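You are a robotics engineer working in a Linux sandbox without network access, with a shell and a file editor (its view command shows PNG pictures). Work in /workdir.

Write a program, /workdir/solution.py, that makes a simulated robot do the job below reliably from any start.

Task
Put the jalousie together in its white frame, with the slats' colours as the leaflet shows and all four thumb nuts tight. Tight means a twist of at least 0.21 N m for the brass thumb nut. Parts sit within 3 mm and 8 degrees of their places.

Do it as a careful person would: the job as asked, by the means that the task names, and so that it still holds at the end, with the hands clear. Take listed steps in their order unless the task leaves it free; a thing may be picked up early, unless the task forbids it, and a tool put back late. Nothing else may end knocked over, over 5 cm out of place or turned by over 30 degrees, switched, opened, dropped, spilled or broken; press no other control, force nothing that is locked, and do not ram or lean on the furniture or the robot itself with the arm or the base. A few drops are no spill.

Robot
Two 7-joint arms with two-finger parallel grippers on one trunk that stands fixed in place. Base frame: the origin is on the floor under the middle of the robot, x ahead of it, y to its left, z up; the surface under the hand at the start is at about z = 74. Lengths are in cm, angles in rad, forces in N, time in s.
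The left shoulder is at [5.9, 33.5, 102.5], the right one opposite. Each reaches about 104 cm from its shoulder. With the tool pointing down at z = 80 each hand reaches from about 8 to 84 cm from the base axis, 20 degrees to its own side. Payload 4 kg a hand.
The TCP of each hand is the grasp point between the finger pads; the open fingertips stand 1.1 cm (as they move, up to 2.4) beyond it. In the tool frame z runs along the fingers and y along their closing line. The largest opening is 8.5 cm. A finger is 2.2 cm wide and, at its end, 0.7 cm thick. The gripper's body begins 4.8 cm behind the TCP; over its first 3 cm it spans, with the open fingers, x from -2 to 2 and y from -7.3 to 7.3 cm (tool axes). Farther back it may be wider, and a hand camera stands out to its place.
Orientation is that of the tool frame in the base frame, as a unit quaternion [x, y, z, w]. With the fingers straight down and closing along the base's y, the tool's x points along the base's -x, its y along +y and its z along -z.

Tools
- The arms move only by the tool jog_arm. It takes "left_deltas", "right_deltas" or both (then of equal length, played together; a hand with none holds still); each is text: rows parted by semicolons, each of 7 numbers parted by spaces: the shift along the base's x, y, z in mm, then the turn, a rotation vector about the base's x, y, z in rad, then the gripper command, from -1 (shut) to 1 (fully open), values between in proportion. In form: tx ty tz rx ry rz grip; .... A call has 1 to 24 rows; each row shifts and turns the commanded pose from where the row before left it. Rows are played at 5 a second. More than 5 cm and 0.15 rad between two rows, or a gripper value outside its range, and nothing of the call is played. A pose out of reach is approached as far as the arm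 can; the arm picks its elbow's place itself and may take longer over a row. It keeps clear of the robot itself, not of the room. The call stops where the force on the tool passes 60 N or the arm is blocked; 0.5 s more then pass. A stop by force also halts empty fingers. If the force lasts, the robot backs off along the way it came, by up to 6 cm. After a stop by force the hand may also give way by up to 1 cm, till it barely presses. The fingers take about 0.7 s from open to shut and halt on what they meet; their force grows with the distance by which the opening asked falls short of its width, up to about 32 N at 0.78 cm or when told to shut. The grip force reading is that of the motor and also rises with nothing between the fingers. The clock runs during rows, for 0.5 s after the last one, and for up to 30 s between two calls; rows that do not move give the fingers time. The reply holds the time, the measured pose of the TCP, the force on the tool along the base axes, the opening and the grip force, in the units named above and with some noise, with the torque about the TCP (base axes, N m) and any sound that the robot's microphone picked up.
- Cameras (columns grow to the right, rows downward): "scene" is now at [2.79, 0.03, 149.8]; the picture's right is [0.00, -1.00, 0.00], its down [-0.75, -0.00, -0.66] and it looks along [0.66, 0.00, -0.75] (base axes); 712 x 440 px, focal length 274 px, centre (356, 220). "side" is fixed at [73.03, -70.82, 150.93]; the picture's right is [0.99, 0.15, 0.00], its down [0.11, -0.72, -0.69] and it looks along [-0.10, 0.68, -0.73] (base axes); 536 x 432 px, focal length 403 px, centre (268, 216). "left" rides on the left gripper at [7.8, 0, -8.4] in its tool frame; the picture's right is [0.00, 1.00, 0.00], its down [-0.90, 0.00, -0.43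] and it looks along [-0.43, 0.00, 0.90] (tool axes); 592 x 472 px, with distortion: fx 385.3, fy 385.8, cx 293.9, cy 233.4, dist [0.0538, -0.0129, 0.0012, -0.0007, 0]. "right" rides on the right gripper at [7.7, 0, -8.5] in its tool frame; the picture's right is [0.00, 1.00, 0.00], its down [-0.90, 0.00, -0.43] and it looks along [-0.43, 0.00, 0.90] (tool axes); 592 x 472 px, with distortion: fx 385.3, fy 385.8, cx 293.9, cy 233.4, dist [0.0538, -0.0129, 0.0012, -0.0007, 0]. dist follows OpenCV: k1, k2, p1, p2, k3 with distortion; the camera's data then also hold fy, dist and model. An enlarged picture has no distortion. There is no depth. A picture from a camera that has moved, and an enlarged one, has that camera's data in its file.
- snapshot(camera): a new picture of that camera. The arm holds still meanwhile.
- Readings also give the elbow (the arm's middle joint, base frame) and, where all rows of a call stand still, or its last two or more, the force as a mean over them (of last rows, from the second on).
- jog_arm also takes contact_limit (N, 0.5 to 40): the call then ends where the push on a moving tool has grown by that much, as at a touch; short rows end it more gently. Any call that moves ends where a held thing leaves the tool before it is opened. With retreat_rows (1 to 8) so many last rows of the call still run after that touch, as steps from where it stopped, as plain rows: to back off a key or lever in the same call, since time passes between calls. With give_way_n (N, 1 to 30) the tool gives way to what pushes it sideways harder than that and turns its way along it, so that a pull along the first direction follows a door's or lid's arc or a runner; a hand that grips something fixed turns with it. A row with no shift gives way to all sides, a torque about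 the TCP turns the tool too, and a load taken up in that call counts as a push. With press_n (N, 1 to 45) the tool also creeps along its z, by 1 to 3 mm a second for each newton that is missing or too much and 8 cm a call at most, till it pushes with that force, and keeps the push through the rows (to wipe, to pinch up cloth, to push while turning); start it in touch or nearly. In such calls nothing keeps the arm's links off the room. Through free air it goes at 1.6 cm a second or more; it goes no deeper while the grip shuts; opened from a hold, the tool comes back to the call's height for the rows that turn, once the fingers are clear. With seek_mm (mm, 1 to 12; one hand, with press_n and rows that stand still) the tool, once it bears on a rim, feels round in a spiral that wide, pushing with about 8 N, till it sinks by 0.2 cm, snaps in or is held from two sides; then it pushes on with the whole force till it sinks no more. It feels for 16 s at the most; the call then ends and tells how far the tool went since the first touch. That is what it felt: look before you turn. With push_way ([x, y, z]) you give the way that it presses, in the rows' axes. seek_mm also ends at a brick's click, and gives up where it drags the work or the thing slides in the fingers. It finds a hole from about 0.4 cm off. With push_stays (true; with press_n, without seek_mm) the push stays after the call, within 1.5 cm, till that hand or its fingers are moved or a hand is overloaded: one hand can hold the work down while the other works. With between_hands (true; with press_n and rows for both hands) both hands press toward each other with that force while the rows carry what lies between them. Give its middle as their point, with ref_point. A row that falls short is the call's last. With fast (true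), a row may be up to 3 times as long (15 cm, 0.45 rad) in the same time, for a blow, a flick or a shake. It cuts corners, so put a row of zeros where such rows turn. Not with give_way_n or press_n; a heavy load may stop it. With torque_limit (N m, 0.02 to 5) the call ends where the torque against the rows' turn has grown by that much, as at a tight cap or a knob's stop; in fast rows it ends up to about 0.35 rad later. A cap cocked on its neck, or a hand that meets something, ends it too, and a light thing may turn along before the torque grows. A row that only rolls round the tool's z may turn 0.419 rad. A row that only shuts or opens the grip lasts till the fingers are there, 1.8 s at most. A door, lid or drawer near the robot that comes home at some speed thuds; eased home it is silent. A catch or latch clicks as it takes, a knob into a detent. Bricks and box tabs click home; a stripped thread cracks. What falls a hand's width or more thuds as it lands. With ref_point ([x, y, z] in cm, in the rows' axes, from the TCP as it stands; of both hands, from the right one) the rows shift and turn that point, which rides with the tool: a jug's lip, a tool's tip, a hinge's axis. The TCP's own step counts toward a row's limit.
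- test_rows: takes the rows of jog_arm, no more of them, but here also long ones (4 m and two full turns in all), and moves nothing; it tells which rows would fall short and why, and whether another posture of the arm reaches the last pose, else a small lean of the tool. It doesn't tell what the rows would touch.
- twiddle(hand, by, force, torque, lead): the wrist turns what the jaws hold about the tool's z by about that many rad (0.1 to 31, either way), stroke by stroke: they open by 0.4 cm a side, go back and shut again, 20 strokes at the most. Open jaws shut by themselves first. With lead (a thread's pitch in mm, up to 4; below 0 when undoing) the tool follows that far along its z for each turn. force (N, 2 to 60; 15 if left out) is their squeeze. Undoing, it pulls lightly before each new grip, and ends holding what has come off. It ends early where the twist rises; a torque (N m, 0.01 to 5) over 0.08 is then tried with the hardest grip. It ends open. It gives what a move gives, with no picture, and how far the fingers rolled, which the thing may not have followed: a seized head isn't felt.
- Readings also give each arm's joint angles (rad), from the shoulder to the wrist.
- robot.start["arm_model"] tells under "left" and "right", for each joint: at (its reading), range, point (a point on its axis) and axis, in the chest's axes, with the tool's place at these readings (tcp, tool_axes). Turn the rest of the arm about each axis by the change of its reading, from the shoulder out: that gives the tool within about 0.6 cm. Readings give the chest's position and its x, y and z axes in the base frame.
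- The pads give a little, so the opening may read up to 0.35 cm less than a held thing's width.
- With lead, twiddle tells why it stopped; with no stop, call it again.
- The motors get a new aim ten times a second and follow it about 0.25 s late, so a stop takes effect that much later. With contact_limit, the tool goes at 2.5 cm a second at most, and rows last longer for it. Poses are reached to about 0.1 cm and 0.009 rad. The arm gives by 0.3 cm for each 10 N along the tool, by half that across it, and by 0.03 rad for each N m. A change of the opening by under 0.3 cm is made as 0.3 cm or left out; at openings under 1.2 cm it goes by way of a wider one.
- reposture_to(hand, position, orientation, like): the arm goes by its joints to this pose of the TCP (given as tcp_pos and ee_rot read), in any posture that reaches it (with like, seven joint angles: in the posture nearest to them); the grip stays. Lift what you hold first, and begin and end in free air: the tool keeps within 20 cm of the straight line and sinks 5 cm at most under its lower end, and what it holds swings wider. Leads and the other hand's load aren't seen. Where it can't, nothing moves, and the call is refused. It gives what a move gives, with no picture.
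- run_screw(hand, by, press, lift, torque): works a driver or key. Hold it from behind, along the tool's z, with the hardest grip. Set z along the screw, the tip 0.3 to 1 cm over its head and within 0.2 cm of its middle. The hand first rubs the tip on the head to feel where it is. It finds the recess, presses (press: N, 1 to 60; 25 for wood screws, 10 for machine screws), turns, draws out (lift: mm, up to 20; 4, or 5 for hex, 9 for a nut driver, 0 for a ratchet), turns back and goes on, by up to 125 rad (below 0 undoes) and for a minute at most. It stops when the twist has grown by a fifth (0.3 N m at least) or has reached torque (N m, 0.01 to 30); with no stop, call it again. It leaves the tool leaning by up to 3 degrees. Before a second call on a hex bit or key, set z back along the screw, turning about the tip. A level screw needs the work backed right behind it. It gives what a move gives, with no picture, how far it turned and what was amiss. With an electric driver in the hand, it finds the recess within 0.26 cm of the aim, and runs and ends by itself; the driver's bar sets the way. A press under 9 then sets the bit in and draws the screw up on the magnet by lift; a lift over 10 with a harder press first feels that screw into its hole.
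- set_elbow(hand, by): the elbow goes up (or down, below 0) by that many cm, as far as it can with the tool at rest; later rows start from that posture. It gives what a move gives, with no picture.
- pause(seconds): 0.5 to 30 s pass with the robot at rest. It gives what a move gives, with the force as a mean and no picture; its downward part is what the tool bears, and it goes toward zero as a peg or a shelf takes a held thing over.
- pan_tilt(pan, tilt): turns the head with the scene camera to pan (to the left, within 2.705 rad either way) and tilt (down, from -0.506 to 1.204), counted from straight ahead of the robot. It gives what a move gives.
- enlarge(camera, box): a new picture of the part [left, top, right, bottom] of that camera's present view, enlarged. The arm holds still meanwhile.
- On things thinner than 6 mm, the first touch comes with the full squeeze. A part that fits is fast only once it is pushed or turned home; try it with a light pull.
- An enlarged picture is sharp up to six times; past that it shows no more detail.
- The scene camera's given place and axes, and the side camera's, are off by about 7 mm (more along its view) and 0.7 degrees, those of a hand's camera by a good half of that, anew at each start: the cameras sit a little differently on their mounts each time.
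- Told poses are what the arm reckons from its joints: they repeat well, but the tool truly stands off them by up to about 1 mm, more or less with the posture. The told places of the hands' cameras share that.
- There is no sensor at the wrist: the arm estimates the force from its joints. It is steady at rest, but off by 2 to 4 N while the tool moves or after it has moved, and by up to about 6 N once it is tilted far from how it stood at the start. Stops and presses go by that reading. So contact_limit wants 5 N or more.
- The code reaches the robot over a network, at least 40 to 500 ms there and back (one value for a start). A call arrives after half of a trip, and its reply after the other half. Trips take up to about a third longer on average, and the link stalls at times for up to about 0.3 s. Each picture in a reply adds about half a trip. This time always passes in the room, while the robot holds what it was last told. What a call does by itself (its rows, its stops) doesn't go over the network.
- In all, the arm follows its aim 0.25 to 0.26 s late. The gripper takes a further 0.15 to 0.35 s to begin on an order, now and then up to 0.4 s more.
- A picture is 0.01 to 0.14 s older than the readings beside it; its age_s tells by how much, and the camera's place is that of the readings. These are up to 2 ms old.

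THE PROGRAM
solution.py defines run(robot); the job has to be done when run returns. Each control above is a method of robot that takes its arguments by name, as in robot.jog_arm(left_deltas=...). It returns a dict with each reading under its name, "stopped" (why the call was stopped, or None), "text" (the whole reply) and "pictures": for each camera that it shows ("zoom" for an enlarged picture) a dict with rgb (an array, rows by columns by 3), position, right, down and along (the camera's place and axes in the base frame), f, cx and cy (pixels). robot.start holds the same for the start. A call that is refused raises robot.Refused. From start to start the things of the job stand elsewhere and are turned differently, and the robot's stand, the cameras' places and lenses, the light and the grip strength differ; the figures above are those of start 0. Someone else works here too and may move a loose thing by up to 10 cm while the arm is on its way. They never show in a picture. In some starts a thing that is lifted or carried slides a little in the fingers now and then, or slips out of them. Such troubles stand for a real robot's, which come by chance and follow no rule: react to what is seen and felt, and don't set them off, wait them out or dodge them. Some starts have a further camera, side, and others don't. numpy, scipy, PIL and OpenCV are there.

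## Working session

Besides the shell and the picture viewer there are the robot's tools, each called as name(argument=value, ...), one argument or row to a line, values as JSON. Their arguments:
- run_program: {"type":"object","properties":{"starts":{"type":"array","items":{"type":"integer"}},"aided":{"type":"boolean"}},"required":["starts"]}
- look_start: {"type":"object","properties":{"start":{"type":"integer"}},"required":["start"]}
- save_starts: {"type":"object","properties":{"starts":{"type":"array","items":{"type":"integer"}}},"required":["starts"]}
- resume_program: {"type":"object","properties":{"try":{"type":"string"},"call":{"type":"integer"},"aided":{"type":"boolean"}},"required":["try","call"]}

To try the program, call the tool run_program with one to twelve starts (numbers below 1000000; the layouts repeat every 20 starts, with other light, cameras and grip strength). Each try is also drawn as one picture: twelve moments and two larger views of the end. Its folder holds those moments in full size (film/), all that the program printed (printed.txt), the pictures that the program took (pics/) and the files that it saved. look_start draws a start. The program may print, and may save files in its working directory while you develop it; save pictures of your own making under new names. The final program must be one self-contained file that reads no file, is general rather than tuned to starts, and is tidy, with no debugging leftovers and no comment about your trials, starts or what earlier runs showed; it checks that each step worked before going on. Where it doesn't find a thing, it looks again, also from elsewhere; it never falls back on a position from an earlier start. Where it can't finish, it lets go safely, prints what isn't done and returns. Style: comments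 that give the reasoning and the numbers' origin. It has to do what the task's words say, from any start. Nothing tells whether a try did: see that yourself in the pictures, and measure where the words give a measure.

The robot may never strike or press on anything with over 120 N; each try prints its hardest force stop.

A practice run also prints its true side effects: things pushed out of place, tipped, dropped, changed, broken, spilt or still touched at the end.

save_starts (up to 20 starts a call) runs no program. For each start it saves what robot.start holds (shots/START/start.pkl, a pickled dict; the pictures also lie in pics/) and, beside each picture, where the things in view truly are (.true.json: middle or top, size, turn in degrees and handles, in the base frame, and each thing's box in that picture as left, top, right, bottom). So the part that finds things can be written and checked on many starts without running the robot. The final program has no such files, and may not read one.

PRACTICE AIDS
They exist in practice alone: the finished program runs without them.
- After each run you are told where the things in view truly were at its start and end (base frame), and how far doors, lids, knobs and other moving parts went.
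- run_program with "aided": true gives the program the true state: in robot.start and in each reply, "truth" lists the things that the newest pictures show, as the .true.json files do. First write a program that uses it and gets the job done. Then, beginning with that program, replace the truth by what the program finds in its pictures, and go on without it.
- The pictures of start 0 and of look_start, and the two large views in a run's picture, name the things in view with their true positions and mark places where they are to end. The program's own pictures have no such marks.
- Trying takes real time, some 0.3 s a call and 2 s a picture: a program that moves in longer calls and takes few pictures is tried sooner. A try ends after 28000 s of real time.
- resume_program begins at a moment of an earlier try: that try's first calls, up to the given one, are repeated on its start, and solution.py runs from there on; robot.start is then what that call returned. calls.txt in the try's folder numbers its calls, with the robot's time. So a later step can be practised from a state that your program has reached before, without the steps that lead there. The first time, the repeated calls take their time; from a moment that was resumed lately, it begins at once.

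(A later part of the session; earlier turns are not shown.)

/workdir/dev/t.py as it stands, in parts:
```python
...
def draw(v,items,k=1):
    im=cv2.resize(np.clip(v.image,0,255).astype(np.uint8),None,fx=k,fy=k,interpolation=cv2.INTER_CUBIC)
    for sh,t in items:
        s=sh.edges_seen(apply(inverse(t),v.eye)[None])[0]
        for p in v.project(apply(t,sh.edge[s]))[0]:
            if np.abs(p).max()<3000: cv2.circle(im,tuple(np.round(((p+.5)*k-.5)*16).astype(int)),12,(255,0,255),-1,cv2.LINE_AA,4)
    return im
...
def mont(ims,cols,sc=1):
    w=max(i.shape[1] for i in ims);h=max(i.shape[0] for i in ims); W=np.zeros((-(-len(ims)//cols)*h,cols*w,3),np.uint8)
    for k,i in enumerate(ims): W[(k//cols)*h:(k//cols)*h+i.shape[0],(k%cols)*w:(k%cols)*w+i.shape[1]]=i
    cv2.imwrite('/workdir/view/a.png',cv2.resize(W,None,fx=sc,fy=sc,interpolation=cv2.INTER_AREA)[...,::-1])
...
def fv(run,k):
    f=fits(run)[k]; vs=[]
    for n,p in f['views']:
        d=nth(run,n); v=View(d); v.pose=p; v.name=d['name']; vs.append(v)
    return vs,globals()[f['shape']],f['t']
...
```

run_program(
  starts=[203,208,210,211,216,219],
  aided=true,
)

```text
start 203: the program ran to its end; ended at 433 s after 237 calls; force stops 0; side effects: none; picture: runs/027_start203/film.png
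truly, at the start (base frame, cm): jalousie slat middle [70.5, 32.6, 76.8], turned -90.0 degrees; jalousie slat middle [70.5, 21.8, 76.8], turned -90.0 degrees; jalousie slat middle [70.5, 29.9, 76.8], turned -90.0 degrees; jalousie slat middle [70.5, 19.1, 76.8], turned -90.0 degrees; jalousie slat middle [70.5, 27.2, 76.8], turned -90.0 degrees; jalousie slat middle [70.5, 16.4, 76.8], turned -90.0 degrees; jalousie slat middle [70.5, 24.5, 76.8], turned -90.0 degrees; jalousie slat middle [70.5, 13.7, 76.8], turned -90.0 degrees; cover batten middle [67.2, -27.0, 76.3], turned 0.0 degrees; cover batten middle [67.2, -32.8, 76.3], turned 0.0 degrees; brass thumb nut middle [56.0, -7.3, 74.9], turned -129.0 degrees; brass thumb nut middle [55.4, -13.7, 74.9], turned -9.0 degrees; brass thumb nut middle [55.2, -18.4, 74.9], turned -97.0 degrees; brass thumb nut middle [64.1, -47.3, 74.9], turned -138.0 degrees; jalousie frame middle [69.0, -5.5, 77.3], turned -90.0 degrees; peg cap middle [58.0, -52.7, 75.8], turned -90.0 degrees
truly, at the end (base frame, cm): jalousie slat middle [70.5, 32.6, 76.8], turned -90.0 degrees; jalousie slat middle [70.5, 21.8, 76.8], turned -90.0 degrees; jalousie slat middle [70.5, 29.9, 76.8], turned -90.0 degrees; jalousie slat middle [70.5, 19.1, 76.8], turned -90.0 degrees; jalousie slat middle [70.5, 27.2, 76.8], turned -90.0 degrees; jalousie slat middle [70.5, 16.4, 76.8], turned -90.0 degrees; jalousie slat middle [70.5, 24.5, 76.8], turned -90.0 degrees; jalousie slat middle [70.5, 13.7, 76.8], turned -90.0 degrees; cover batten middle [76.5, -5.6, 78.8], turned 90.0 degrees; cover batten middle [61.6, -5.5, 78.8], turned 90.0 degrees; brass thumb nut middle [56.0, -7.3, 74.9], turned -129.0 degrees; brass thumb nut middle [55.4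, -13.7, 74.9], turned -9.0 degrees; brass thumb nut middle [55.2, -18.4, 74.9], turned -97.0 degrees; brass thumb nut middle [64.1, -47.3, 74.9], turned -138.0 degrees; trigger stick middle [58.0, -67.3, 80.7], turned -90.0 degrees; lever rest middle [58.0, -62.2, 78.3], turned -90.0 degrees
the far batten: a batten slipped out of the right hand
the far batten: a batten slipped out of the right hand
the near batten: a batten slipped out of the right hand
the near batten: a batten slipped out of the right hand
done t 432.6 pics 73

start 208: the program ran to its end; ended at 474 s after 224 calls; force stops 0; side effects: none; picture: runs/027_start208/film.png
truly, at the start (base frame, cm): jalousie slat middle [60.5, 42.6, 76.8], turned -90.0 degrees; jalousie slat middle [60.5, 31.8, 76.8], turned -90.0 degrees; jalousie slat middle [60.5, 39.9, 76.8], turned -90.0 degrees; jalousie slat middle [60.5, 29.1, 76.8], turned -90.0 degrees; jalousie slat middle [60.5, 37.2, 76.8], turned -90.0 degrees; jalousie slat middle [60.5, 26.4, 76.8], turned -90.0 degrees; jalousie slat middle [60.5, 34.5, 76.8], turned -90.0 degrees; jalousie slat middle [60.5, 23.7, 76.8], turned -90.0 degrees; cover batten middle [57.2, -17.0, 76.3], turned 0.0 degrees; cover batten middle [57.2, -22.8, 76.3], turned 0.0 degrees; brass thumb nut middle [45.9, 1.5, 74.9], turned 158.0 degrees; brass thumb nut middle [42.8, -9.1, 74.9], turned 6.0 degrees; brass thumb nut middle [60.9, -31.8, 75.7], turned 66.0 degrees; brass thumb nut middle [66.0, -30.3, 75.7], turned -61.0 degrees; jalousie frame middle [59.0, 4.5, 77.3], turned -90.0 degrees; jalousie leaflet middle [81.9, 25.7, 87.3], turned -90.0 degrees
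truly, at the end (base frame, cm): jalousie slat middle [60.5, 42.6, 76.8], turned -90.0 degrees; jalousie slat middle [60.5, 31.8, 76.8], turned -90.0 degrees; jalousie slat middle [60.5, 39.9, 76.8], turned -90.0 degrees; jalousie slat middle [60.5, 29.1, 76.8], turned -90.0 degrees; jalousie slat middle [60.5, 37.2, 76.8], turned -90.0 degrees; jalousie slat middle [60.5, 26.4, 76.8], turned -90.0 degrees; jalousie slat middle [60.5, 34.5, 76.8], turned -90.0 degrees; jalousie slat middle [60.5, 23.7, 76.8], turned -90.0 degrees; cover batten middle [58.5, -13.3, 74.9], turned 0.0 degrees; cover batten middle [66.4, 4.5, 78.8], turned -90.0 degrees; brass thumb nut middle [45.9, 1.5, 74.9], turned 158.0 degrees; brass thumb nut middle [42.8, -9.1, 74.9], turned 6.0 degrees; brass thumb nut middle [60.9, -31.8, 75.7], turned 66.0 degrees; brass thumb nut middle [66.0, -30.3, 75.7], turned -61.0 degrees; trigger stick middle [48.0, -57.3, 80.7], turned -90.0 degrees; lever rest middle [48.0, -52.2, 78.3], turned -90.0 degrees
the far batten: a batten slipped out of the left hand
the far batten: a batten slipped out of the left hand
the far batten: the batten lies where no grip fits
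the near batten: the batten lies where no grip fits
the near batten: the batten lies where no grip fits
the near batten: the batten lies where no grip fits
the near batten: the batten lies where no grip fits
the near batten: the batten lies where no grip fits
FAILED the near batten
NOT DONE t 473.4 pics 82

start 210: the program ran to its end; ended at 571 s after 270 calls; force stops 0; side effects: none; picture: runs/027_start210/film.png
truly, at the start (base frame, cm): jalousie slat middle [65.5, 27.6, 76.8], turned -90.0 degrees; jalousie slat middle [65.5, 16.8, 76.8], turned -90.0 degrees; jalousie slat middle [65.5, 24.9, 76.8], turned -90.0 degrees; jalousie slat middle [65.5, 14.1, 76.8], turned -90.0 degrees; jalousie slat middle [65.5, 22.2, 76.8], turned -90.0 degrees; jalousie slat middle [65.5, 11.4, 76.8], turned -90.0 degrees; jalousie slat middle [65.5, 19.5, 76.8], turned -90.0 degrees; jalousie slat middle [65.5, 8.7, 76.8], turned -90.0 degrees; cover batten middle [62.2, -32.0, 76.3], turned 0.0 degrees; cover batten middle [62.2, -37.8, 76.3], turned 0.0 degrees; brass thumb nut middle [46.9, -42.9, 74.9], turned 38.0 degrees; brass thumb nut middle [50.4, -41.7, 75.3], turned -102.0 degrees; brass thumb nut middle [70.9, -51.8, 74.9], turned -146.0 degrees; brass thumb nut middle [48.2, -52.8, 74.9], turned -101.0 degrees; jalousie frame middle [64.0, -10.5, 77.3], turned -90.0 degrees; jalousie leaflet middle [86.9, 10.7, 87.3], turned -90.0 degrees
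truly, at the end (base frame, cm): jalousie slat middle [65.5, 27.6, 76.8], turned -90.0 degrees; jalousie slat middle [65.5, 16.8, 76.8], turned -90.0 degrees; jalousie slat middle [65.5, 24.9, 76.8], turned -90.0 degrees; jalousie slat middle [65.5, 14.1, 76.8], turned -90.0 degrees; jalousie slat middle [65.5, 22.2, 76.8], turned -90.0 degrees; jalousie slat middle [65.5, 11.4, 76.8], turned -90.0 degrees; jalousie slat middle [65.5, 19.5, 76.8], turned -90.0 degrees; jalousie slat middle [65.5, 8.7, 76.8], turned -90.0 degrees; cover batten middle [62.6, -27.1, 74.5], turned 0.0 degrees; cover batten middle [56.6, -10.5, 78.8], turned 90.0 degrees; brass thumb nut middle [46.9, -42.9, 74.9], turned 38.0 degrees; brass thumb nut middle [50.4, -41.7, 75.3], turned -102.0 degrees; brass thumb nut middle [70.9, -51.8, 74.9], turned -146.0 degrees; brass thumb nut middle [48.2, -52.8, 74.9], turned -101.0 degrees; trigger stick middle [53.0, -72.3, 80.7], turned -90.0 degrees; lever rest middle [53.0, -67.2, 78.3], turned -90.0 degrees
the far batten: a batten slipped out of the right hand
the far batten: the batten lies where no grip fits
the far batten: a batten slipped out of the right hand
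the far batten: the batten isn't home
the far batten: the batten isn't home
FAILED the far batten
the near batten: a batten slipped out of the right hand
the near batten: a batten slipped out of the left hand
NOT DONE t 570.7 pics 80

start 211: the program ran to its end; ended at 441 s after 214 calls; force stops 0; side effects: none; picture: runs/027_start211/film.png
truly, at the start (base frame, cm): jalousie slat middle [75.5, 32.6, 76.8], turned -90.0 degrees; jalousie slat middle [75.5, 21.8, 76.8], turned -90.0 degrees; jalousie slat middle [75.5, 29.9, 76.8], turned -90.0 degrees; jalousie slat middle [75.5, 19.1, 76.8], turned -90.0 degrees; jalousie slat middle [75.5, 27.2, 76.8], turned -90.0 degrees; jalousie slat middle [75.5, 16.4, 76.8], turned -90.0 degrees; jalousie slat middle [75.5, 24.5, 76.8], turned -90.0 degrees; jalousie slat middle [75.5, 13.7, 76.8], turned -90.0 degrees; cover batten middle [72.2, -27.0, 76.3], turned 0.0 degrees; cover batten middle [72.2, -32.8, 76.3], turned 0.0 degrees; brass thumb nut middle [62.5, -48.3, 74.9], turned 32.0 degrees; brass thumb nut middle [74.8, -46.7, 74.9], turned -170.0 degrees; brass thumb nut middle [59.0, -42.9, 74.9], turned -135.0 degrees; brass thumb nut middle [82.1, -42.6, 75.7], turned -67.0 degrees; jalousie frame middle [74.0, -5.5, 77.3], turned -90.0 degrees
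truly, at the end (base frame, cm): jalousie slat middle [75.5, 32.6, 76.8], turned -90.0 degrees; jalousie slat middle [75.5, 21.8, 76.8], turned -90.0 degrees; jalousie slat middle [75.5, 29.9, 76.8], turned -90.0 degrees; jalousie slat middle [75.5, 19.1, 76.8], turned -90.0 degrees; jalousie slat middle [75.5, 27.2, 76.8], turned -90.0 degrees; jalousie slat middle [75.5, 16.4, 76.8], turned -90.0 degrees; jalousie slat middle [75.5, 24.5, 76.8], turned -90.0 degrees; jalousie slat middle [75.5, 13.7, 76.8], turned -90.0 degrees; cover batten middle [74.2, -22.8, 74.7], turned 0.0 degrees; cover batten middle [81.4, -5.5, 78.8], turned 90.0 degrees; brass thumb nut middle [62.5, -48.3, 74.9], turned 32.0 degrees; brass thumb nut middle [74.8, -46.7, 74.9], turned -170.0 degrees; brass thumb nut middle [59.0, -42.9, 74.9], turned -135.0 degrees; brass thumb nut middle [82.1, -42.6, 75.7], turned -67.0 degrees; trigger stick middle [63.0, -67.3, 80.7], turned -90.0 degrees; lever rest middle [63.0, -62.2, 78.3], turned -90.0 degrees
the far batten: a batten slipped out of the right hand
the far batten: the batten lies where no grip fits
the far batten: a batten slipped out of the right hand
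the near batten: the batten lies where no grip fits
the near batten: the batten lies where no grip fits
the near batten: the batten lies where no grip fits
the near batten: the batten lies where no grip fits
the near batten: the batten lies where no grip fits
FAILED the near batten
NOT DONE t 440.8 pics 76

start 216: the program ran to its end; ended at 534 s after 282 calls; force stops 0; side effects: none; picture: runs/027_start216/film.png
truly, at the start (base frame, cm): jalousie slat middle [65.5, 32.6, 76.8], turned -90.0 degrees; jalousie slat middle [65.5, 21.8, 76.8], turned -90.0 degrees; jalousie slat middle [65.5, 29.9, 76.8], turned -90.0 degrees; jalousie slat middle [65.5, 19.1, 76.8], turned -90.0 degrees; jalousie slat middle [65.5, 27.2, 76.8], turned -90.0 degrees; jalousie slat middle [65.5, 16.4, 76.8], turned -90.0 degrees; jalousie slat middle [65.5, 24.5, 76.8], turned -90.0 degrees; jalousie slat middle [65.5, 13.7, 76.8], turned -90.0 degrees; cover batten middle [62.2, -27.0, 76.3], turned 0.0 degrees; cover batten middle [62.2, -32.8, 76.3], turned 0.0 degrees; brass thumb nut middle [48.4, -44.5, 74.9], turned -97.0 degrees; brass thumb nut middle [49.8, -16.3, 74.9], turned -95.0 degrees; brass thumb nut middle [61.2, -39.4, 75.7], turned -143.0 degrees; brass thumb nut middle [54.0, -39.0, 75.7], turned 98.0 degrees; jalousie frame middle [64.0, -5.5, 77.3], turned -90.0 degrees; peg cap middle [53.0, -52.7, 75.8], turned -90.0 degrees
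truly, at the end (base frame, cm): jalousie slat middle [65.5, 32.6, 76.8], turned -90.0 degrees; jalousie slat middle [65.5, 21.8, 76.8], turned -90.0 degrees; jalousie slat middle [65.5, 29.9, 76.8], turned -90.0 degrees; jalousie slat middle [65.5, 19.1, 76.8], turned -90.0 degrees; jalousie slat middle [65.5, 27.2, 76.8], turned -90.0 degrees; jalousie slat middle [65.5, 16.4, 76.8], turned -90.0 degrees; jalousie slat middle [65.5, 24.5, 76.8], turned -90.0 degrees; jalousie slat middle [65.5, 13.7, 76.8], turned -90.0 degrees; cover batten middle [71.5, -5.6, 78.8], turned 90.0 degrees; cover batten middle [56.7, -5.5, 78.8], turned 90.0 degrees; brass thumb nut middle [48.4, -44.5, 74.9], turned -97.0 degrees; brass thumb nut middle [49.8, -16.3, 74.9], turned -95.0 degrees; brass thumb nut middle [61.2, -39.4, 75.7], turned -143.0 degrees; brass thumb nut middle [54.0, -39.0, 75.7], turned 98.0 degrees; trigger stick middle [53.0, -67.3, 80.7], turned -90.0 degrees; lever rest middle [53.0, -62.2, 78.3], turned -90.0 degrees
the far batten: a batten slipped out of the right hand
the far batten: a batten slipped out of the right hand
the near batten: a batten slipped out of the right hand
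the near batten: a batten slipped out of the right hand
done t 533.5 pics 81

start 219: the program ran to its end; ended at 392 s after 230 calls; force stops 0; side effects: none; picture: runs/027_start219/film.png
truly, at the start (base frame, cm): jalousie slat middle [55.5, 32.7, 76.8], turned -90.0 degrees; jalousie slat middle [55.5, 21.9, 76.8], turned -90.0 degrees; jalousie slat middle [55.5, 30.0, 76.8], turned -90.0 degrees; jalousie slat middle [55.5, 19.2, 76.8], turned -90.0 degrees; jalousie slat middle [55.5, 27.2, 76.8], turned -90.0 degrees; jalousie slat middle [55.5, 16.4, 76.8], turned -90.0 degrees; jalousie slat middle [55.5, 24.6, 76.8], turned -90.0 degrees; jalousie slat middle [55.5, 13.8, 76.8], turned -90.0 degrees; cover batten middle [52.2, -27.0, 76.3], turned 0.0 degrees; cover batten middle [52.2, -32.8, 76.3], turned 0.0 degrees; brass thumb nut middle [41.4, -13.3, 74.9], turned 68.0 degrees; brass thumb nut middle [38.0, -40.1, 74.9], turned -175.0 degrees; brass thumb nut middle [47.9, -42.8, 75.7], turned 135.0 degrees; brass thumb nut middle [55.9, -37.6, 75.7], turned -37.0 degrees; jalousie frame middle [54.0, -5.5, 77.3], turned -90.0 degrees; sorbet maker leaflet middle [77.1, -26.7, 87.3], turned 90.0 degrees
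truly, at the end (base frame, cm): jalousie slat middle [55.5, 32.7, 76.8], turned -90.0 degrees; jalousie slat middle [55.5, 21.9, 76.8], turned -90.0 degrees; jalousie slat middle [55.5, 30.0, 76.8], turned -90.0 degrees; jalousie slat middle [55.5, 19.2, 76.8], turned -90.0 degrees; jalousie slat middle [55.5, 27.2, 76.8], turned -90.0 degrees; jalousie slat middle [55.5, 16.4, 76.8], turned -90.0 degrees; jalousie slat middle [55.5, 24.6, 76.8], turned -90.0 degrees; jalousie slat middle [55.5, 13.8, 76.8], turned -90.0 degrees; cover batten middle [61.4, -5.5, 78.8], turned 90.0 degrees; cover batten middle [46.6, -5.5, 78.8], turned 90.0 degrees; brass thumb nut middle [41.4, -13.3, 74.9], turned 68.0 degrees; brass thumb nut middle [38.0, -40.1, 74.9], turned -175.0 degrees; brass thumb nut middle [47.9, -42.8, 75.7], turned 135.0 degrees; brass thumb nut middle [55.9, -37.6, 75.7], turned -37.0 degrees; trigger stick middle [43.0, -67.3, 80.7], turned -90.0 degrees; lever rest middle [43.0, -62.2, 78.3], turned -90.0 degrees
the far batten: a batten slipped out of the right hand
the far batten: a batten slipped out of the right hand
the near batten: a batten slipped out of the right hand
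the near batten: a batten slipped out of the right hand
done t 392.3 pics 70
```

```bash
cd /workdir; sed -n '/^FRAME_HEIGHT/,$p' src/a_geom.py; for r in 208 210 211; do echo == $r; grep -E "INJECT|TROUBLE|detect batten|plan|held|finger|seat|push|STEP|best_of" runs/027_start$r/log.txt | sed 's/  */ /g' | cut -c1-215 | awk '$1>110' | head -42; done
```

```text
FRAME_HEIGHT = 4.28
SLOT_LEAN = 35                                  # from upright; the slots run down to the left
SLOT_MOUTHS = [-10.8 + 2.7 * k for k in range(8)]   # from the right, the leaflet's order of work
STUD_X, STUD_Y, STUD_TOP = 7.4, 12.4, 2.32


def frame_marks():
    """The frame's clear edges: the rims of its top, the slots and the studs' ends."""
    marks, run = [], np.tan(np.radians(SLOT_LEAN))
    for s in SIGNS:
        marks += [((s * 8.8, -11, 0), (s * 8.8, 11, 0), UP),
                  ((-5.5, s * 13.7, -0.08), (5.5, s * 13.7, -0.08), UP),
                  ((-5.5, s * 11.5, -0.08), (5.5, s * 11.5, -0.08), UP)]
        for y in SLOT_MOUTHS:
            marks += [((s * 6.73, y - 0.25, 0), (s * 6.73, y + 0.25, 0), UP),
                      ((s * 5.85, y + 0.7, 0), (s * 5.85, y + 2.0, 0), UP)]
            for side in (y - 0.44, y + 0.44):
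                marks += [((s * 6.0, side, 0), (s * 6.6, side, 0), UP),
                          ((s * 5.85, side + 0.6 * run, -0.6), (s * 5.85, side + 2.2 * run, -2.2), (-s, 0, 0))]
        for e in SIGNS:
            marks += ring(0.32, (s * STUD_X, e * STUD_Y, STUD_TOP), 1)
    return marks


FRAME_PRISMS = [prism for s in SIGNS for prism in (
    box((s * 5.85, s * 8.8), (-13.7, 13.7), (-FRAME_HEIGHT, 0)),
    box((-5.85, 5.85), (s * 11.5, s * 13.7), (-FRAME_HEIGHT, -0.08)),
    *(rod(8, 0.42, (0, STUD_TOP), (s * STUD_X, e * STUD_Y)) for e in SIGNS))]
FRAME = Shape(FRAME_PRISMS, frame_marks(), gap=0.3, drawn=False)
FRAME_OUTLINE = Shape(FRAME_PRISMS, [m for m in frame_marks() if abs(m[1][0] - m[0][0]) + abs(m[1][1] - m[0][1]) > 1.2
                                     and m[0][2] > -0.1], gap=1.5, drawn=False)
# Slat and batten: x is the length, z the width of a slat and the thickness of a batten.
SLAT_SHAPE = Shape([box((-6.6, 6.6), (-0.3, 0.3), (-2.0, 2.0))], gap=0.5)
BATTEN_SHAPE = Shape([box((-13.7, 13.7), (-1.4, 1.4), (-0.5, 0.5))],
                     [m for s in SIGNS for e in SIGNS for m in ring(0.5, (s * STUD_Y, 0, e * 0.5), e)], gap=0.7)
# A nut is a hexagon (2.5 across its flats, which face y) on a round collar; z is its axis.
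NUT_SHAPE = Bored([rod(6, 1.443, (-0.2, 0.9)), rod(12, 0.85, (-0.9, -0.2))], 0.44, 0.9, gap=0.3)

# The wooden fixtures are mere obstacles: the frame's corner brackets, the slats' rack and the
# battens' tray, each from the point of the table under the middle of what it holds.
BRACKETS = Shape([prism for s in SIGNS for e in SIGNS for prism in (
    box((s * 3.9, s * 10.2), (e * 13.7, e * 15.1), (0, 1.3)),
    box((s * 8.8, s * 10.2), (e * 9.8, e * 13.7), (0, 1.3)))], gap=9, drawn=False)
RACK = Shape([box((-7.5, 7.5), (-11, 11), (0, 0.8))]
             + [box((s * 4.0, s * 5.5), (-10.9, 10.9), (0.8, 2.0)) for s in SIGNS], gap=9, drawn=False)
TRAY = Shape([box((-9.9, 9.9), (-13.5, 5.4), (0, 0.8))]
             + [box((s * 6.5, s * 7.5), (-5.1, 5.1), (0.8, 1.8)) for s in SIGNS], gap=9, drawn=False)
IN_RACK, ON_TRAY = 2.8, 2.3     # height of a waiting slat's and batten's middle over the table
== 208
 125.3 detect batten [ 57.25 -17.05 76.33][-0.1 -0.1 0.1] (56, [23], [1.0, 1.0]) 0.5s TRUE [57.2, -17.0, 76.3] yaw 0.0 tilt 0 err [ 0.05 -0.05 0.03]
 133.8 held left gap 2.79 44.9 TRUE [57.2, -17.1, 76.3] yaw 0.0 tilt 0 err [0.05 0.04 0.03]
 135.3 INJECT batten left row 4 [ 59.35 -12.03 82.72][ 1. 3.5 -20.5]
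 140.2 TROUBLE a batten slipped out of the left hand
 168.7 detect batten [ 58.05 -15.41 75.86][ -2. 4.2 161.8] (87, [30, 31], [1.0, 0.98]) 9.7s TRUE [58.0, -15.3, 75.8] yaw -18.0 tilt 4 err [ 0.05 -0.11 0.06]
 168.7 plan batten [ 58.1 -15.4 75.9] 0.1s left cost 3.7 w 2.8 grip [-0.45 0. 1.73][ -0. -20. -0.] skew 0 goal [66.48 4.43 79.56][ -0. -0. -90.]
 188.9 detect batten [ 57.93 -15.4 75.86][ 1.9 -4.3 -18.2] (88, [32], [1.0, 1.0]) 0.5s TRUE [58.0, -15.3, 75.8] yaw -18.0 tilt 4 err [-0.07 -0.1 0.06]
 197.3 held left gap 2.79 44.7 TRUE [58.0, -15.4, 75.8] yaw -18.0 tilt 4 err [-0.07 0. 0.06]
 199.1 INJECT batten left row 3 [ 59.51 -11.6 83.02][ 2.7 -0.8 -32.5]
 203.7 TROUBLE a batten slipped out of the left hand
 228.0 detect batten [ 58.55 -13.34 74.93][-17.9 -0.1 -0.2] (118, [38, 39], [0.98, 0.98]) 10.3s TRUE [58.5, -13.3, 74.9] yaw 0.0 tilt 161 err [ 0.05 -0.04 0.03]
 228.0 plan batten [ 58.6 -13.3 74.9] 0.1s None
 228.0 plan batten [ 58.6 -13.3 74.9] 0.4s None
 228.0 plan batten [ 58.6 -13.3 74.9] 0.4s None
 228.0 TROUBLE the batten lies where no grip fits
 245.6 plan batten [ 57.2 -22.9 76.3] 0.1s left cost 3.7 w 2.8 grip [-0.68 0. 1.67][ -0. -30. 0.] skew 0 goal [66.48 4.43 79.56][ -0. -0. -90.]
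 261.6 detect batten [ 57.24 -22.86 76.34][-0.4 -0.1 0.1] (128, [44], [1.0, 1.0]) 0.5s TRUE [57.2, -22.8, 76.3] yaw 0.0 tilt 0 err [ 0.04 -0.06 0.04]
 270.1 held left gap 2.79 44.5 TRUE [57.2, -22.9, 76.3] yaw 0.0 tilt 0 err [ 0.04 -0.02 0.04]
 289.3 best_of batten [66.54 4.45 78.84][ 0.2 -0. 90.2] (134, [47, 48], [0.95, 1.0]) 0.3s TRUE [66.4, 4.5, 78.8] yaw -90.0 tilt 0 err [ 0.14 -0.05 0.04]
 289.3 seat off 0.06
 289.3 STEP 10 the near batten call 122
 318.0 detect batten [ 58.58 -13.35 74.96][-18.3 -0. -0.2] (164, [52, 53], [0.98, 0.96]) 6.3s TRUE [58.5, -13.3, 74.9] yaw 0.0 tilt 161 err [ 0.08 -0.05 0.06]
 318.0 plan batten [ 58.6 -13.3 75. ] 0.1s None
 318.0 plan batten [ 58.6 -13.3 75. ] 0.4s None
 318.0 plan batten [ 58.6 -13.3 75. ] 0.4s None
 318.0 TROUBLE the batten lies where no grip fits
 355.6 detect batten [ 58.58 -13.34 74.96][162.2 0. -0.2] (196, [59, 60], [0.99, 0.99]) 6.9s TRUE [58.5, -13.3, 74.9] yaw 0.0 tilt 161 err [ 0.08 -0.04 0.06]
 355.6 plan batten [ 58.6 -13.3 75. ] 0.1s None
 355.6 plan batten [ 58.6 -13.3 75. ] 0.4s None
 355.6 plan batten [ 58.6 -13.3 75. ] 0.4s None
 355.6 TROUBLE the batten lies where no grip fits
 386.5 detect batten [ 58.55 -13.34 74.93][-18.2 -0.1 -0.2] (226, [65, 66], [0.98, 0.96]) 6.8s TRUE [58.5, -13.3, 74.9] yaw 0.0 tilt 161 err [ 0.05 -0.04 0.03]
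 386.5 plan batten [ 58.5 -13.3 74.9] 0.2s None
 386.5 plan batten [ 58.5 -13.3 74.9] 0.4s None
 386.5 plan batten [ 58.5 -13.3 74.9] 0.4s None
 386.5 TROUBLE the batten lies where no grip fits
 423.5 detect batten [ 58.59 -13.31 74.86][-17.9 0.1 -0.2] (257, [72, 73], [0.98, 0.97]) 6.1s TRUE [58.5, -13.3, 74.9] yaw 0.0 tilt 161 err [ 0.09 -0.01 -0.04]
 423.5 plan batten [ 58.6 -13.3 74.9] 0.2s None
 423.5 plan batten [ 58.6 -13.3 74.9] 0.4s None
 423.5 plan batten [ 58.6 -13.3 74.9] 0.4s None
 423.5 TROUBLE the batten lies where no grip fits
 459.9 detect batten [ 58.57 -13.34 74.93][-18.2 0. -0.2] (289, [79, 80], [0.99, 0.96]) 6.3s TRUE [58.5, -13.3, 74.9] yaw 0.0 tilt 161 err [ 0.07 -0.04 0.03]
== 210
 122.4 plan batten [ 62.1 -32.1 76.3] 0.1s right cost 3.6 w 2.8 grip [-0.22 0. 1.72][ -0. -10. 0.] skew 0 goal [ 71.31 -10.58 80.13][-4. -0. 89.9]
 137.7 detect batten [ 62.1 -32.04 76.29][ 0.2 0.1 -0.2] (56, [22], [1.0, 1.0]) 0.4s TRUE [62.2, -32.0, 76.3] yaw 0.0 tilt 0 err [-0.1 -0.04 -0.01]
 148.1 held right gap 2.81 40.7 TRUE [62.2, -32.0, 76.3] yaw 0.0 tilt 0 err [-0.1 -0.03 -0.01]
 149.8 INJECT batten right row 3 [ 63.56 -28.73 82.59][-0.6 0.9 13.8]
 154.9 TROUBLE a batten slipped out of the right hand
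 183.2 detect batten [ 62.53 -27.14 74.53][180. -0. -0.4] (88, [28, 29], [0.95, 0.99]) 10.2s TRUE [62.6, -27.1, 74.5] yaw 0.0 tilt 180 err [-0.07 -0.04 0.03]
 183.2 plan batten [ 62.5 -27.1 74.5] 0.1s None
 183.2 plan batten [ 62.5 -27.1 74.5] 0.1s None
 183.2 plan batten [ 62.5 -27.1 74.5] 0.1s None
 183.2 TROUBLE the batten lies where no grip fits
 200.6 plan batten [ 62.1 -37.9 76.3] 0.1s right cost 3.6 w 2.8 grip [-0.22 0. 1.72][ -0. -10. 0.] skew 0 goal [ 71.31 -10.58 80.13][-4. -0. 89.9]
 215.2 detect batten [ 62.08 -37.84 76.31][ 0.1 0. -0.1] (99, [34], [1.0, 1.0]) 0.4s TRUE [62.2, -37.8, 76.3] yaw 0.0 tilt 0 err [-0.12 -0.04 0.01]
 225.6 held right gap 2.81 41.0 TRUE [62.2, -37.8, 76.3] yaw 0.0 tilt 0 err [-0.12 -0.06 0.01]
 228.2 INJECT batten right row 7 [ 67.46 -22.05 82.85][-1.7 1.5 52.5]
 233.6 TROUBLE a batten slipped out of the right hand
 263.4 detect batten [ 64.95 -27.5 77.93][ 9.6 -13. 55.2] (121, [40, 41], [0.66, 0.87]) 9.8s TRUE [66.8, -24.9, 78.6] yaw 55.0 tilt 16 err [-1.85 -2.6 -0.67]
 263.4 plan batten [ 64.9 -27.5 77.9] 0.1s right cost 3.7 w 2.8 grip [-0.45 0. 1.73][ -0. -20. -0.] skew 0 goal [ 71.33 -10.58 79.53][-0. -0. 89.8]
 278.1 detect batten [ 64.95 -27.43 77.93][ 9.6 -13. 55.2] (122, [42], [0.98, 0.99]) 0.4s TRUE [66.8, -24.9, 78.6] yaw 55.0 tilt 16 err [-1.85 -2.53 -0.67]
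 288.2 held right gap 2.81 41.1 TRUE [66.7, -24.8, 78.6] yaw 55.0 tilt 16 err [-1.77 -2.61 -0.66]
 308.3 best_of batten [ 71.3 -10.59 79.99][ 0.2 -5.4 90. ] (128, [45, 46], [0.77, 0.99]) 0.3s TRUE [71.4, -7.3, 80.2] yaw 91.0 tilt 6 err [-0.1 -3.29 -0.21]
 308.3 seat off 2.34
 308.3 TROUBLE the batten isn't home
 316.9 plan batten [ 71.3 -10.6 80. ] 0.1s right cost 3.5 w 2.8 grip [-0.68 0. 1.67][ -0. -30. 0.] skew 0 goal [ 71.33 -10.58 79.53][-0. -0. 89.8]
 334.6 detect batten [ 71.36 -10.36 79.98][ 0.2 -5.5 90.4] (139, [51], [0.97, 0.98]) 0.5s TRUE [71.4, -7.3, 80.2] yaw 91.0 tilt 6 err [-0.04 -3.06 -0.22]
 345.2 held right gap 2.81 40.8 TRUE [71.3, -7.3, 80.2] yaw 90.0 tilt 6 err [ 0.02 -3.06 -0.22]
 364.7 best_of batten [ 71.37 -10.59 80.08][ 0.2 -5. 89.7] (145, [54, 55], [0.75, 1.0]) 0.3s TRUE [71.5, -8.7, 80.1] yaw 90.0 tilt 5 err [-0.13 -1.89 -0.02]
 364.7 seat off 2.32
 364.7 TROUBLE the batten isn't home
 372.3 STEP 10 the near batten call 149
 372.3 plan batten [ 71.4 -10.6 80.1] 0.1s right cost 3.7 w 2.8 grip [-0.45 0. 1.73][ -0. -20. -0.] skew 0 goal [ 56.53 -10.54 79.53][-0. -0. 89.8]
 388.7 detect batten [ 71.42 -10.28 80.06][ 0.2 -5.3 90.2] (156, [60], [0.95, 1.0]) 0.6s TRUE [71.5, -8.7, 80.1] yaw 90.0 tilt 5 err [-0.08 -1.58 -0.04]
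 399.1 held right gap 2.81 41.2 TRUE [71.4, -8.7, 80.1] yaw 90.0 tilt 5 err [ 0.03 -1.58 -0.04]
 401.8 INJECT batten right row 5 [ 56.53 -10.54 82.93][-0. -0. 89.8]
 405.8 TROUBLE a batten slipped out of the right hand
 438.3 detect batten [59.94 -8.95 78.76][-1.4 -0.1 89.5] (178, [66, 67], [0.88, 1.0]) 11.6s TRUE [60.0, -8.9, 78.8] yaw 90.0 tilt 0 err [-0.06 -0.05 -0.04]
 438.3 plan batten [59.9 -8.9 78.8] 0.1s left cost 3.5 w 2.8 grip [-0.59 0. 2.13][ -0. -20. -0.] skew 0 goal [ 56.53 -10.54 79.53][ 0. 0. -90.1]
 462.3 detect batten [59.83 -8.95 78.76][ 1.4 -0.1 -90.4] (179, [68], [1.0, 1.0]) 0.5s TRUE [60.0, -8.9, 78.8] yaw 90.0 tilt 0 err [-0.17 -0.05 -0.04]
 472.7 held left gap 2.81 41.2 TRUE [59.9, -8.9, 78.8] yaw 90.0 tilt 0 err [-0.07 -0.05 -0.04]
 474.4 INJECT batten left row 1 [58.27 -9.7 82.57][ 0.8 -0.2 -90.1]
 478.2 TROUBLE a batten slipped out of the left hand
 511.0 detect batten [59.54 -8.15 78.75][179.3 -0.2 89.4] (200, [74, 75], [0.81, 0.99]) 11.5s TRUE [59.6, -8.1, 78.8] yaw 90.0 tilt 0 err [-0.06 -0.05 -0.05]
 511.0 plan batten [59.5 -8.1 78.8] 0.1s left cost 3.4 w 2.8 grip [-0.29 0. 2.12][ -0. -10. 0.] skew 0 goal [ 56.53 -10.54 79.53][ 0. 0. -90.1]
== 211
 127.8 detect batten [ 72.32 -27.02 76.27][ 0.1 -0.2 -0.1] (56, [22], [1.0, 1.0]) 0.5s TRUE [72.2, -27.0, 76.3] yaw 0.0 tilt 0 err [ 0.12 -0.02 -0.03]
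 136.5 held right gap 2.8 39.0 TRUE [72.2, -26.9, 76.3] yaw 0.0 tilt 0 err [ 0.12 -0.02 -0.03]
 138.0 INJECT batten right row 5 [ 75.23 -20.49 82.63][-2.8 1.7 27.9]
 142.7 TROUBLE a batten slipped out of the right hand
 169.1 detect batten [ 74.42 -22.89 74.58][ 0. -0. 0.4] (87, [28, 29], [0.94, 0.98]) 9.6s TRUE [74.2, -22.8, 74.7] yaw 0.0 tilt 1 err [ 0.22 -0.09 -0.12]
 169.1 plan batten [ 74.4 -22.9 74.6] 0.1s None
 169.1 plan batten [ 74.4 -22.9 74.6] 0.2s None
 169.1 plan batten [ 74.4 -22.9 74.6] 0.1s None
 169.1 TROUBLE the batten lies where no grip fits
 186.0 plan batten [ 72.3 -32.9 76.3] 0.1s right cost 10.0 w 2.8 grip [-0.45 0. 1.73][ -0. -20. -0.] skew 0 goal [81.49 -5.59 80.62][-11. -0. 89.9]
 199.7 detect batten [ 72.31 -32.84 76.3 ][-0.2 -0.1 -0.1] (97, [34], [1.0, 1.0]) 0.4s TRUE [72.2, -32.8, 76.3] yaw 0.0 tilt 0 err [ 0.11 -0.04 0. ]
 208.3 held right gap 2.8 39.6 TRUE [72.2, -32.8, 76.3] yaw 0.0 tilt 0 err [ 0.11 -0.04 0. ]
 209.8 INJECT batten right row 2 [ 72.98 -30.84 82.56][-1.1 1. 6.3]
 214.4 TROUBLE a batten slipped out of the right hand
 238.1 detect batten [ 72.3 -32.76 76.24][-0.3 0. -0.6] (118, [40, 41], [0.97, 0.99]) 9.7s TRUE [72.2, -32.7, 76.3] yaw 0.0 tilt 0 err [ 0.1 -0.06 -0.06]
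 238.1 plan batten [ 72.3 -32.8 76.2] 0.1s right cost 10.0 w 2.8 grip [-0.45 0. 1.73][ -0. -20. -0.] skew 0 goal [81.49 -5.59 80.62][-11. -0. 89.9]
 250.7 detect batten [ 72.29 -32.71 76.27][-0.3 -0.1 -0.6] (119, [42], [1.0, 1.0]) 0.4s TRUE [72.2, -32.7, 76.3] yaw 0.0 tilt 0 err [ 0.09 -0.01 -0.03]
 259.3 held right gap 2.8 39.2 TRUE [72.2, -32.7, 76.3] yaw -1.0 tilt 0 err [ 0.09 -0.05 -0.03]
 275.5 best_of batten [81.47 -5.6 78.9 ][ 0.2 -0.2 89.8] (125, [45, 46], [0.87, 1.0]) 0.3s TRUE [81.4, -5.5, 78.8] yaw 90.0 tilt 0 err [ 0.07 -0.1 0.1 ]
 275.5 seat off 0.07
 275.5 STEP 10 the near batten call 117
 298.7 detect batten [ 74.4 -22.89 74.58][-0. 0. 0.5] (155, [49, 50], [0.95, 0.97]) 6.1s TRUE [74.2, -22.8, 74.7] yaw 0.0 tilt 1 err [ 0.2 -0.09 -0.12]
 298.7 plan batten [ 74.4 -22.9 74.6] 0.1s None
 298.7 plan batten [ 74.4 -22.9 74.6] 0.2s None
 298.7 plan batten [ 74.4 -22.9 74.6] 0.2s None
 298.7 TROUBLE the batten lies where no grip fits
 329.8 detect batten [ 74.41 -22.87 74.58][180. 0. 0.4] (185, [55, 56], [0.94, 0.98]) 6.0s TRUE [74.2, -22.8, 74.7] yaw 0.0 tilt 1 err [ 0.21 -0.07 -0.12]
 329.8 plan batten [ 74.4 -22.9 74.6] 0.1s None
 329.8 plan batten [ 74.4 -22.9 74.6] 0.2s None
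 329.8 plan batten [ 74.4 -22.9 74.6] 0.2s None
 329.8 TROUBLE the batten lies where no grip fits
 361.8 detect batten [ 74.41 -22.85 74.58][ 0. -0. 0.4] (216, [61, 62], [0.94, 0.98]) 5.7s TRUE [74.2, -22.8, 74.7] yaw 0.0 tilt 1 err [ 0.21 -0.05 -0.12]
 361.8 plan batten [ 74.4 -22.9 74.6] 0.1s None
 361.8 plan batten [ 74.4 -22.9 74.6] 0.2s None
 361.8 plan batten [ 74.4 -22.9 74.6] 0.1s None
 361.8 TROUBLE the batten lies where no grip fits
 393.6 detect batten [ 74.42 -22.88 74.58][ 0. -0. 0.4] (248, [67, 68], [0.94, 0.98]) 6.4s TRUE [74.2, -22.8, 74.7] yaw 0.0 tilt 1 err [ 0.22 -0.08 -0.12]
 393.6 plan batten [ 74.4 -22.9 74.6] 0.1s None
 393.6 plan batten [ 74.4 -22.9 74.6] 0.2s None
 393.6 plan batten [ 74.4 -22.9 74.6] 0.2s None
 393.6 TROUBLE the batten lies where no grip fits
 427.1 detect batten [ 74.4 -22.88 74.58][-0. -0. 0.4] (279, [73, 74], [0.94, 0.98]) 6.3s TRUE [74.2, -22.8, 74.7] yaw 0.0 tilt 1 err [ 0.2 -0.08 -0.12]
```

```bash
cd /workdir && python -c "
exec(open('dev/t.py').read())
ims=[]
for r,k in (('027_start208',118),('027_start210',88),('027_start211',87),('027_start210',121)):
    vs,sh,t=fv(r,k); ims+=[draw(v,[(sh,t)] if k==121 else []) for v in vs]
mont(ims,4,0.75)"
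```

```text
(no output)
```

View /workdir/view/a.png

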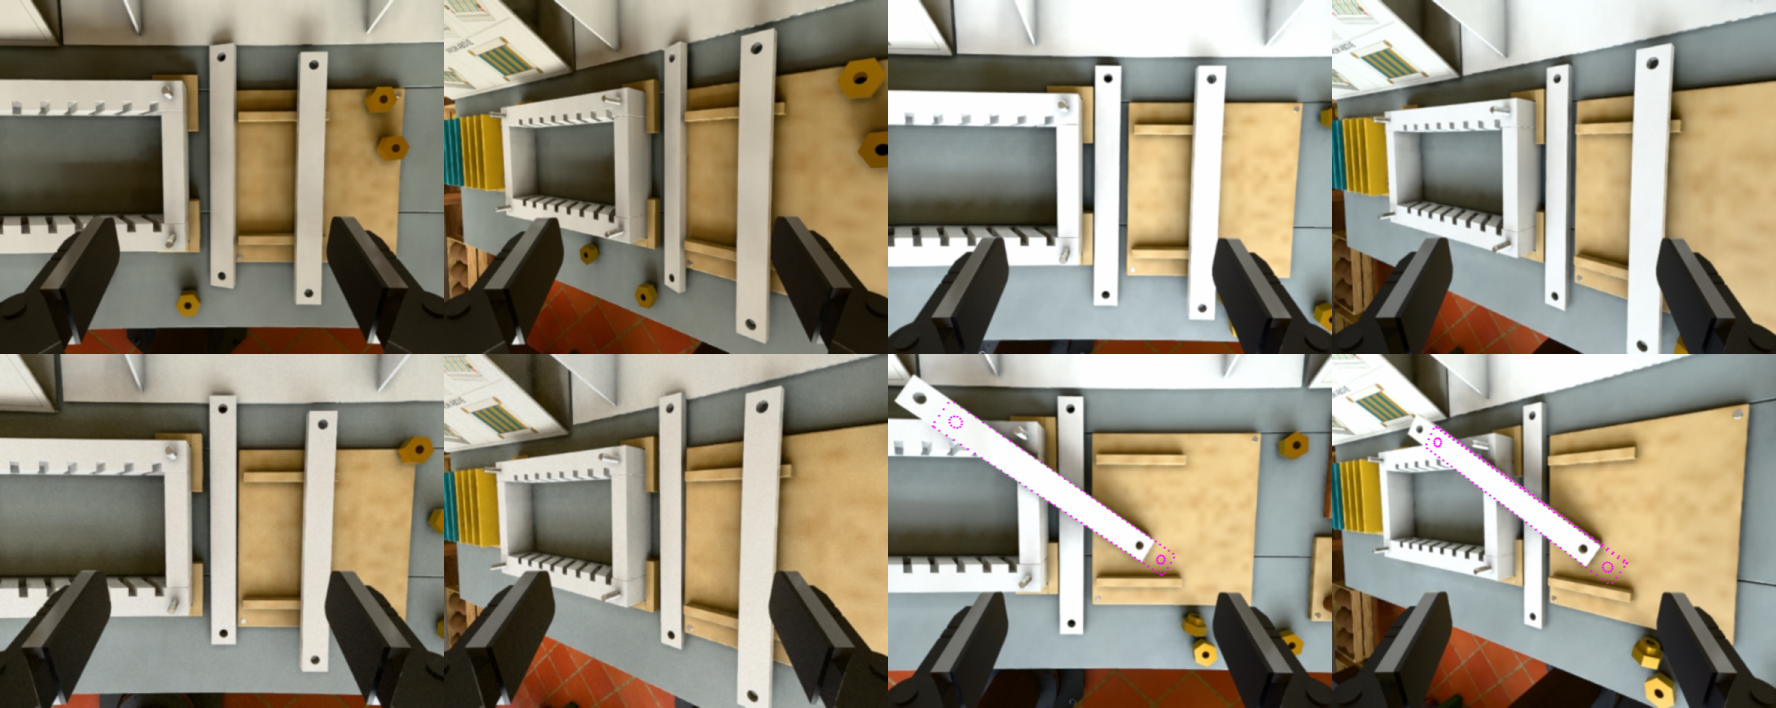

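```bash
cd /workdir && cat dev/q10.py; sed -n '/def check_seat/,/def put_aside/p' src/f_job.py
```

```text
exec(open('/workdir/dev/t.py').read())
import re
from multiprocessing import Pool
def cases(run):
    go=False
    for l in open(rd(run)+'/log.txt'):
        if re.search('STEP [1-9]',l): go=True
        m=re.search(r'detect (\w+) .* \((\d+), \[\d+, \d+\].*TRUE (\[.*?\]) yaw (\S+) tilt (\d+)',l)
        if m and go: yield run,m[1],int(m[2]),np.array(eval(m[3])),int(m[5])
def one(c):
    run,kind,k,p,true=c; j=state(run,'end'); vs,sh,t=fv(run,k)
    arm=j.left if 'left' in vs[0].name else j.right
    for v in vs: v.blind=gripper(8.5).placed(v.told@inverse(arm.camera))
    for q in j.slats+j.battens+j.nuts: q.pose=None
    part={'nut':j.nuts,'slat':j.slats,'batten':j.battens}[kind][0]
    if kind=='slat': part.colour=max(('yellow','teal'),key=lambda c:Fit(vs,sh,c).quality(t)[1])
    near=t[:3,3]+.2+part.kind.reach*np.array(list(itertools.product((0,-1,1),repeat=3)))
    Q=[]; oq=Fit.quality; Fit.quality=lambda s,t:(Q.append(oq(s,t)),Q[-1])[1]
    t0=time.time(); r=j.detect(part,vs,np.array([pose(x) for x in near])@part.kind.turns[:,None],part.kind.reach)
    f=lambda t:np.array([np.nan]*2) if t is None else np.r_[(angle(t[:3,2],UP) if kind=='nut' else min(angle(t[:3,2],UP),angle(t[:3,2],-UP)))-true,t[2,3]-p[2]]
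    Fit.quality=oq
    return c,np.r_[f(t),f(r),Q[-1]],time.time()-t0
C=[c for run in sys.argv[1:] for c in cases(run)]
R=Pool(os.cpu_count()).map(one,C)
for c,e,dt in R:
    if not (np.abs(e)<(5,.25,1.5,.15,2,2)).all(): print(c[0][4:],*c[1:],e)
E=np.array([r[1] for r in R]); print(len(R),np.sqrt(np.nanmean(E**2,0)),np.mean([r[2] for r in R]))
    def check_seat(self, arm, part, seat):
        """Measure a bar that has been let go over its seat; tells by how much its worst corner is off."""
        views = [self.snap(arm.name), self.zoom(seat[:3, 3], part.kind.shape.corners.max() + 8)]
        part.pose = None
        views = [self.register(view, part.kind.shape.placed(seat)) for view in views]
        # In its guides a bar can only hang too high, at one end or both.
        hangs = [[seat @ shift(z=z) @ turn("y", a) for z in np.arange(0, 3.3, 0.15)] for a in np.arange(-14, 15)]
        part.pose = self.best_of(part, views, np.array(hangs), (0.02, 0.02, 0.2, 0.1, 1.5, 0.1))
        part.sure = part.pose is not None
        if not part.sure:
            part.last_place = seat[:3, 3]
            raise Trouble("the %s isn't to be seen in its place" % part.kind.name)
        off = apply(part.pose, part.kind.shape.corners) - apply(seat, part.kind.shape.corners)
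        return max(apart(part.pose, seat)[0], np.linalg.norm(off, axis=1).max() - 0.15)     # ends are seen less well

    def push_home(self, arm, part, seat):
        """Press a bar that hangs in its guides down with the shut fingertips, toward its higher end.

        Tells how far over its place the bar then stands there, by touch.
        """
        half, _, top = part.kind.shape.corners.max(0)
        local, out = inverse(seat) @ part.pose, seat[:3, 2]
        along = np.clip(local[2, 0] * 30, -0.6, 0.6) * half
        hands = [attitude(yaw, lean, roll) @ back(fingertip(0))
                 for yaw in (0, 180) for lean in (15, 30, 45) for roll in (0, 12, -12, 24, -24, 35, -35)]
        tools = np.array([[seat @ shift(along, 0, top - apply(t, gripper(0).corners)[:, 2].min()) @ t] for t in hands])
        best = self.cheapest(arm, tools, np.zeros(len(tools)), Grip(None, 0, 0), self.solids(part), 30)[1]
        if best is None:
            raise Trouble("the %s can't be pushed home" % part.kind.name)
        above = moved(tools[best, 0], (local[2, 3] + along * local[2, 0] + 1.5) * out)
        arm.jaws(0)
        self.travel(arm, above)
        short = arm.feel(moved(tools[best, 0], -0.2 * out), limit=10, pace=0.3)
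        arm.move(above, above @ back(4))
        arm.jaws(WIDE / 2)
        return short - 0.2

    def put_aside(self, arm):
```

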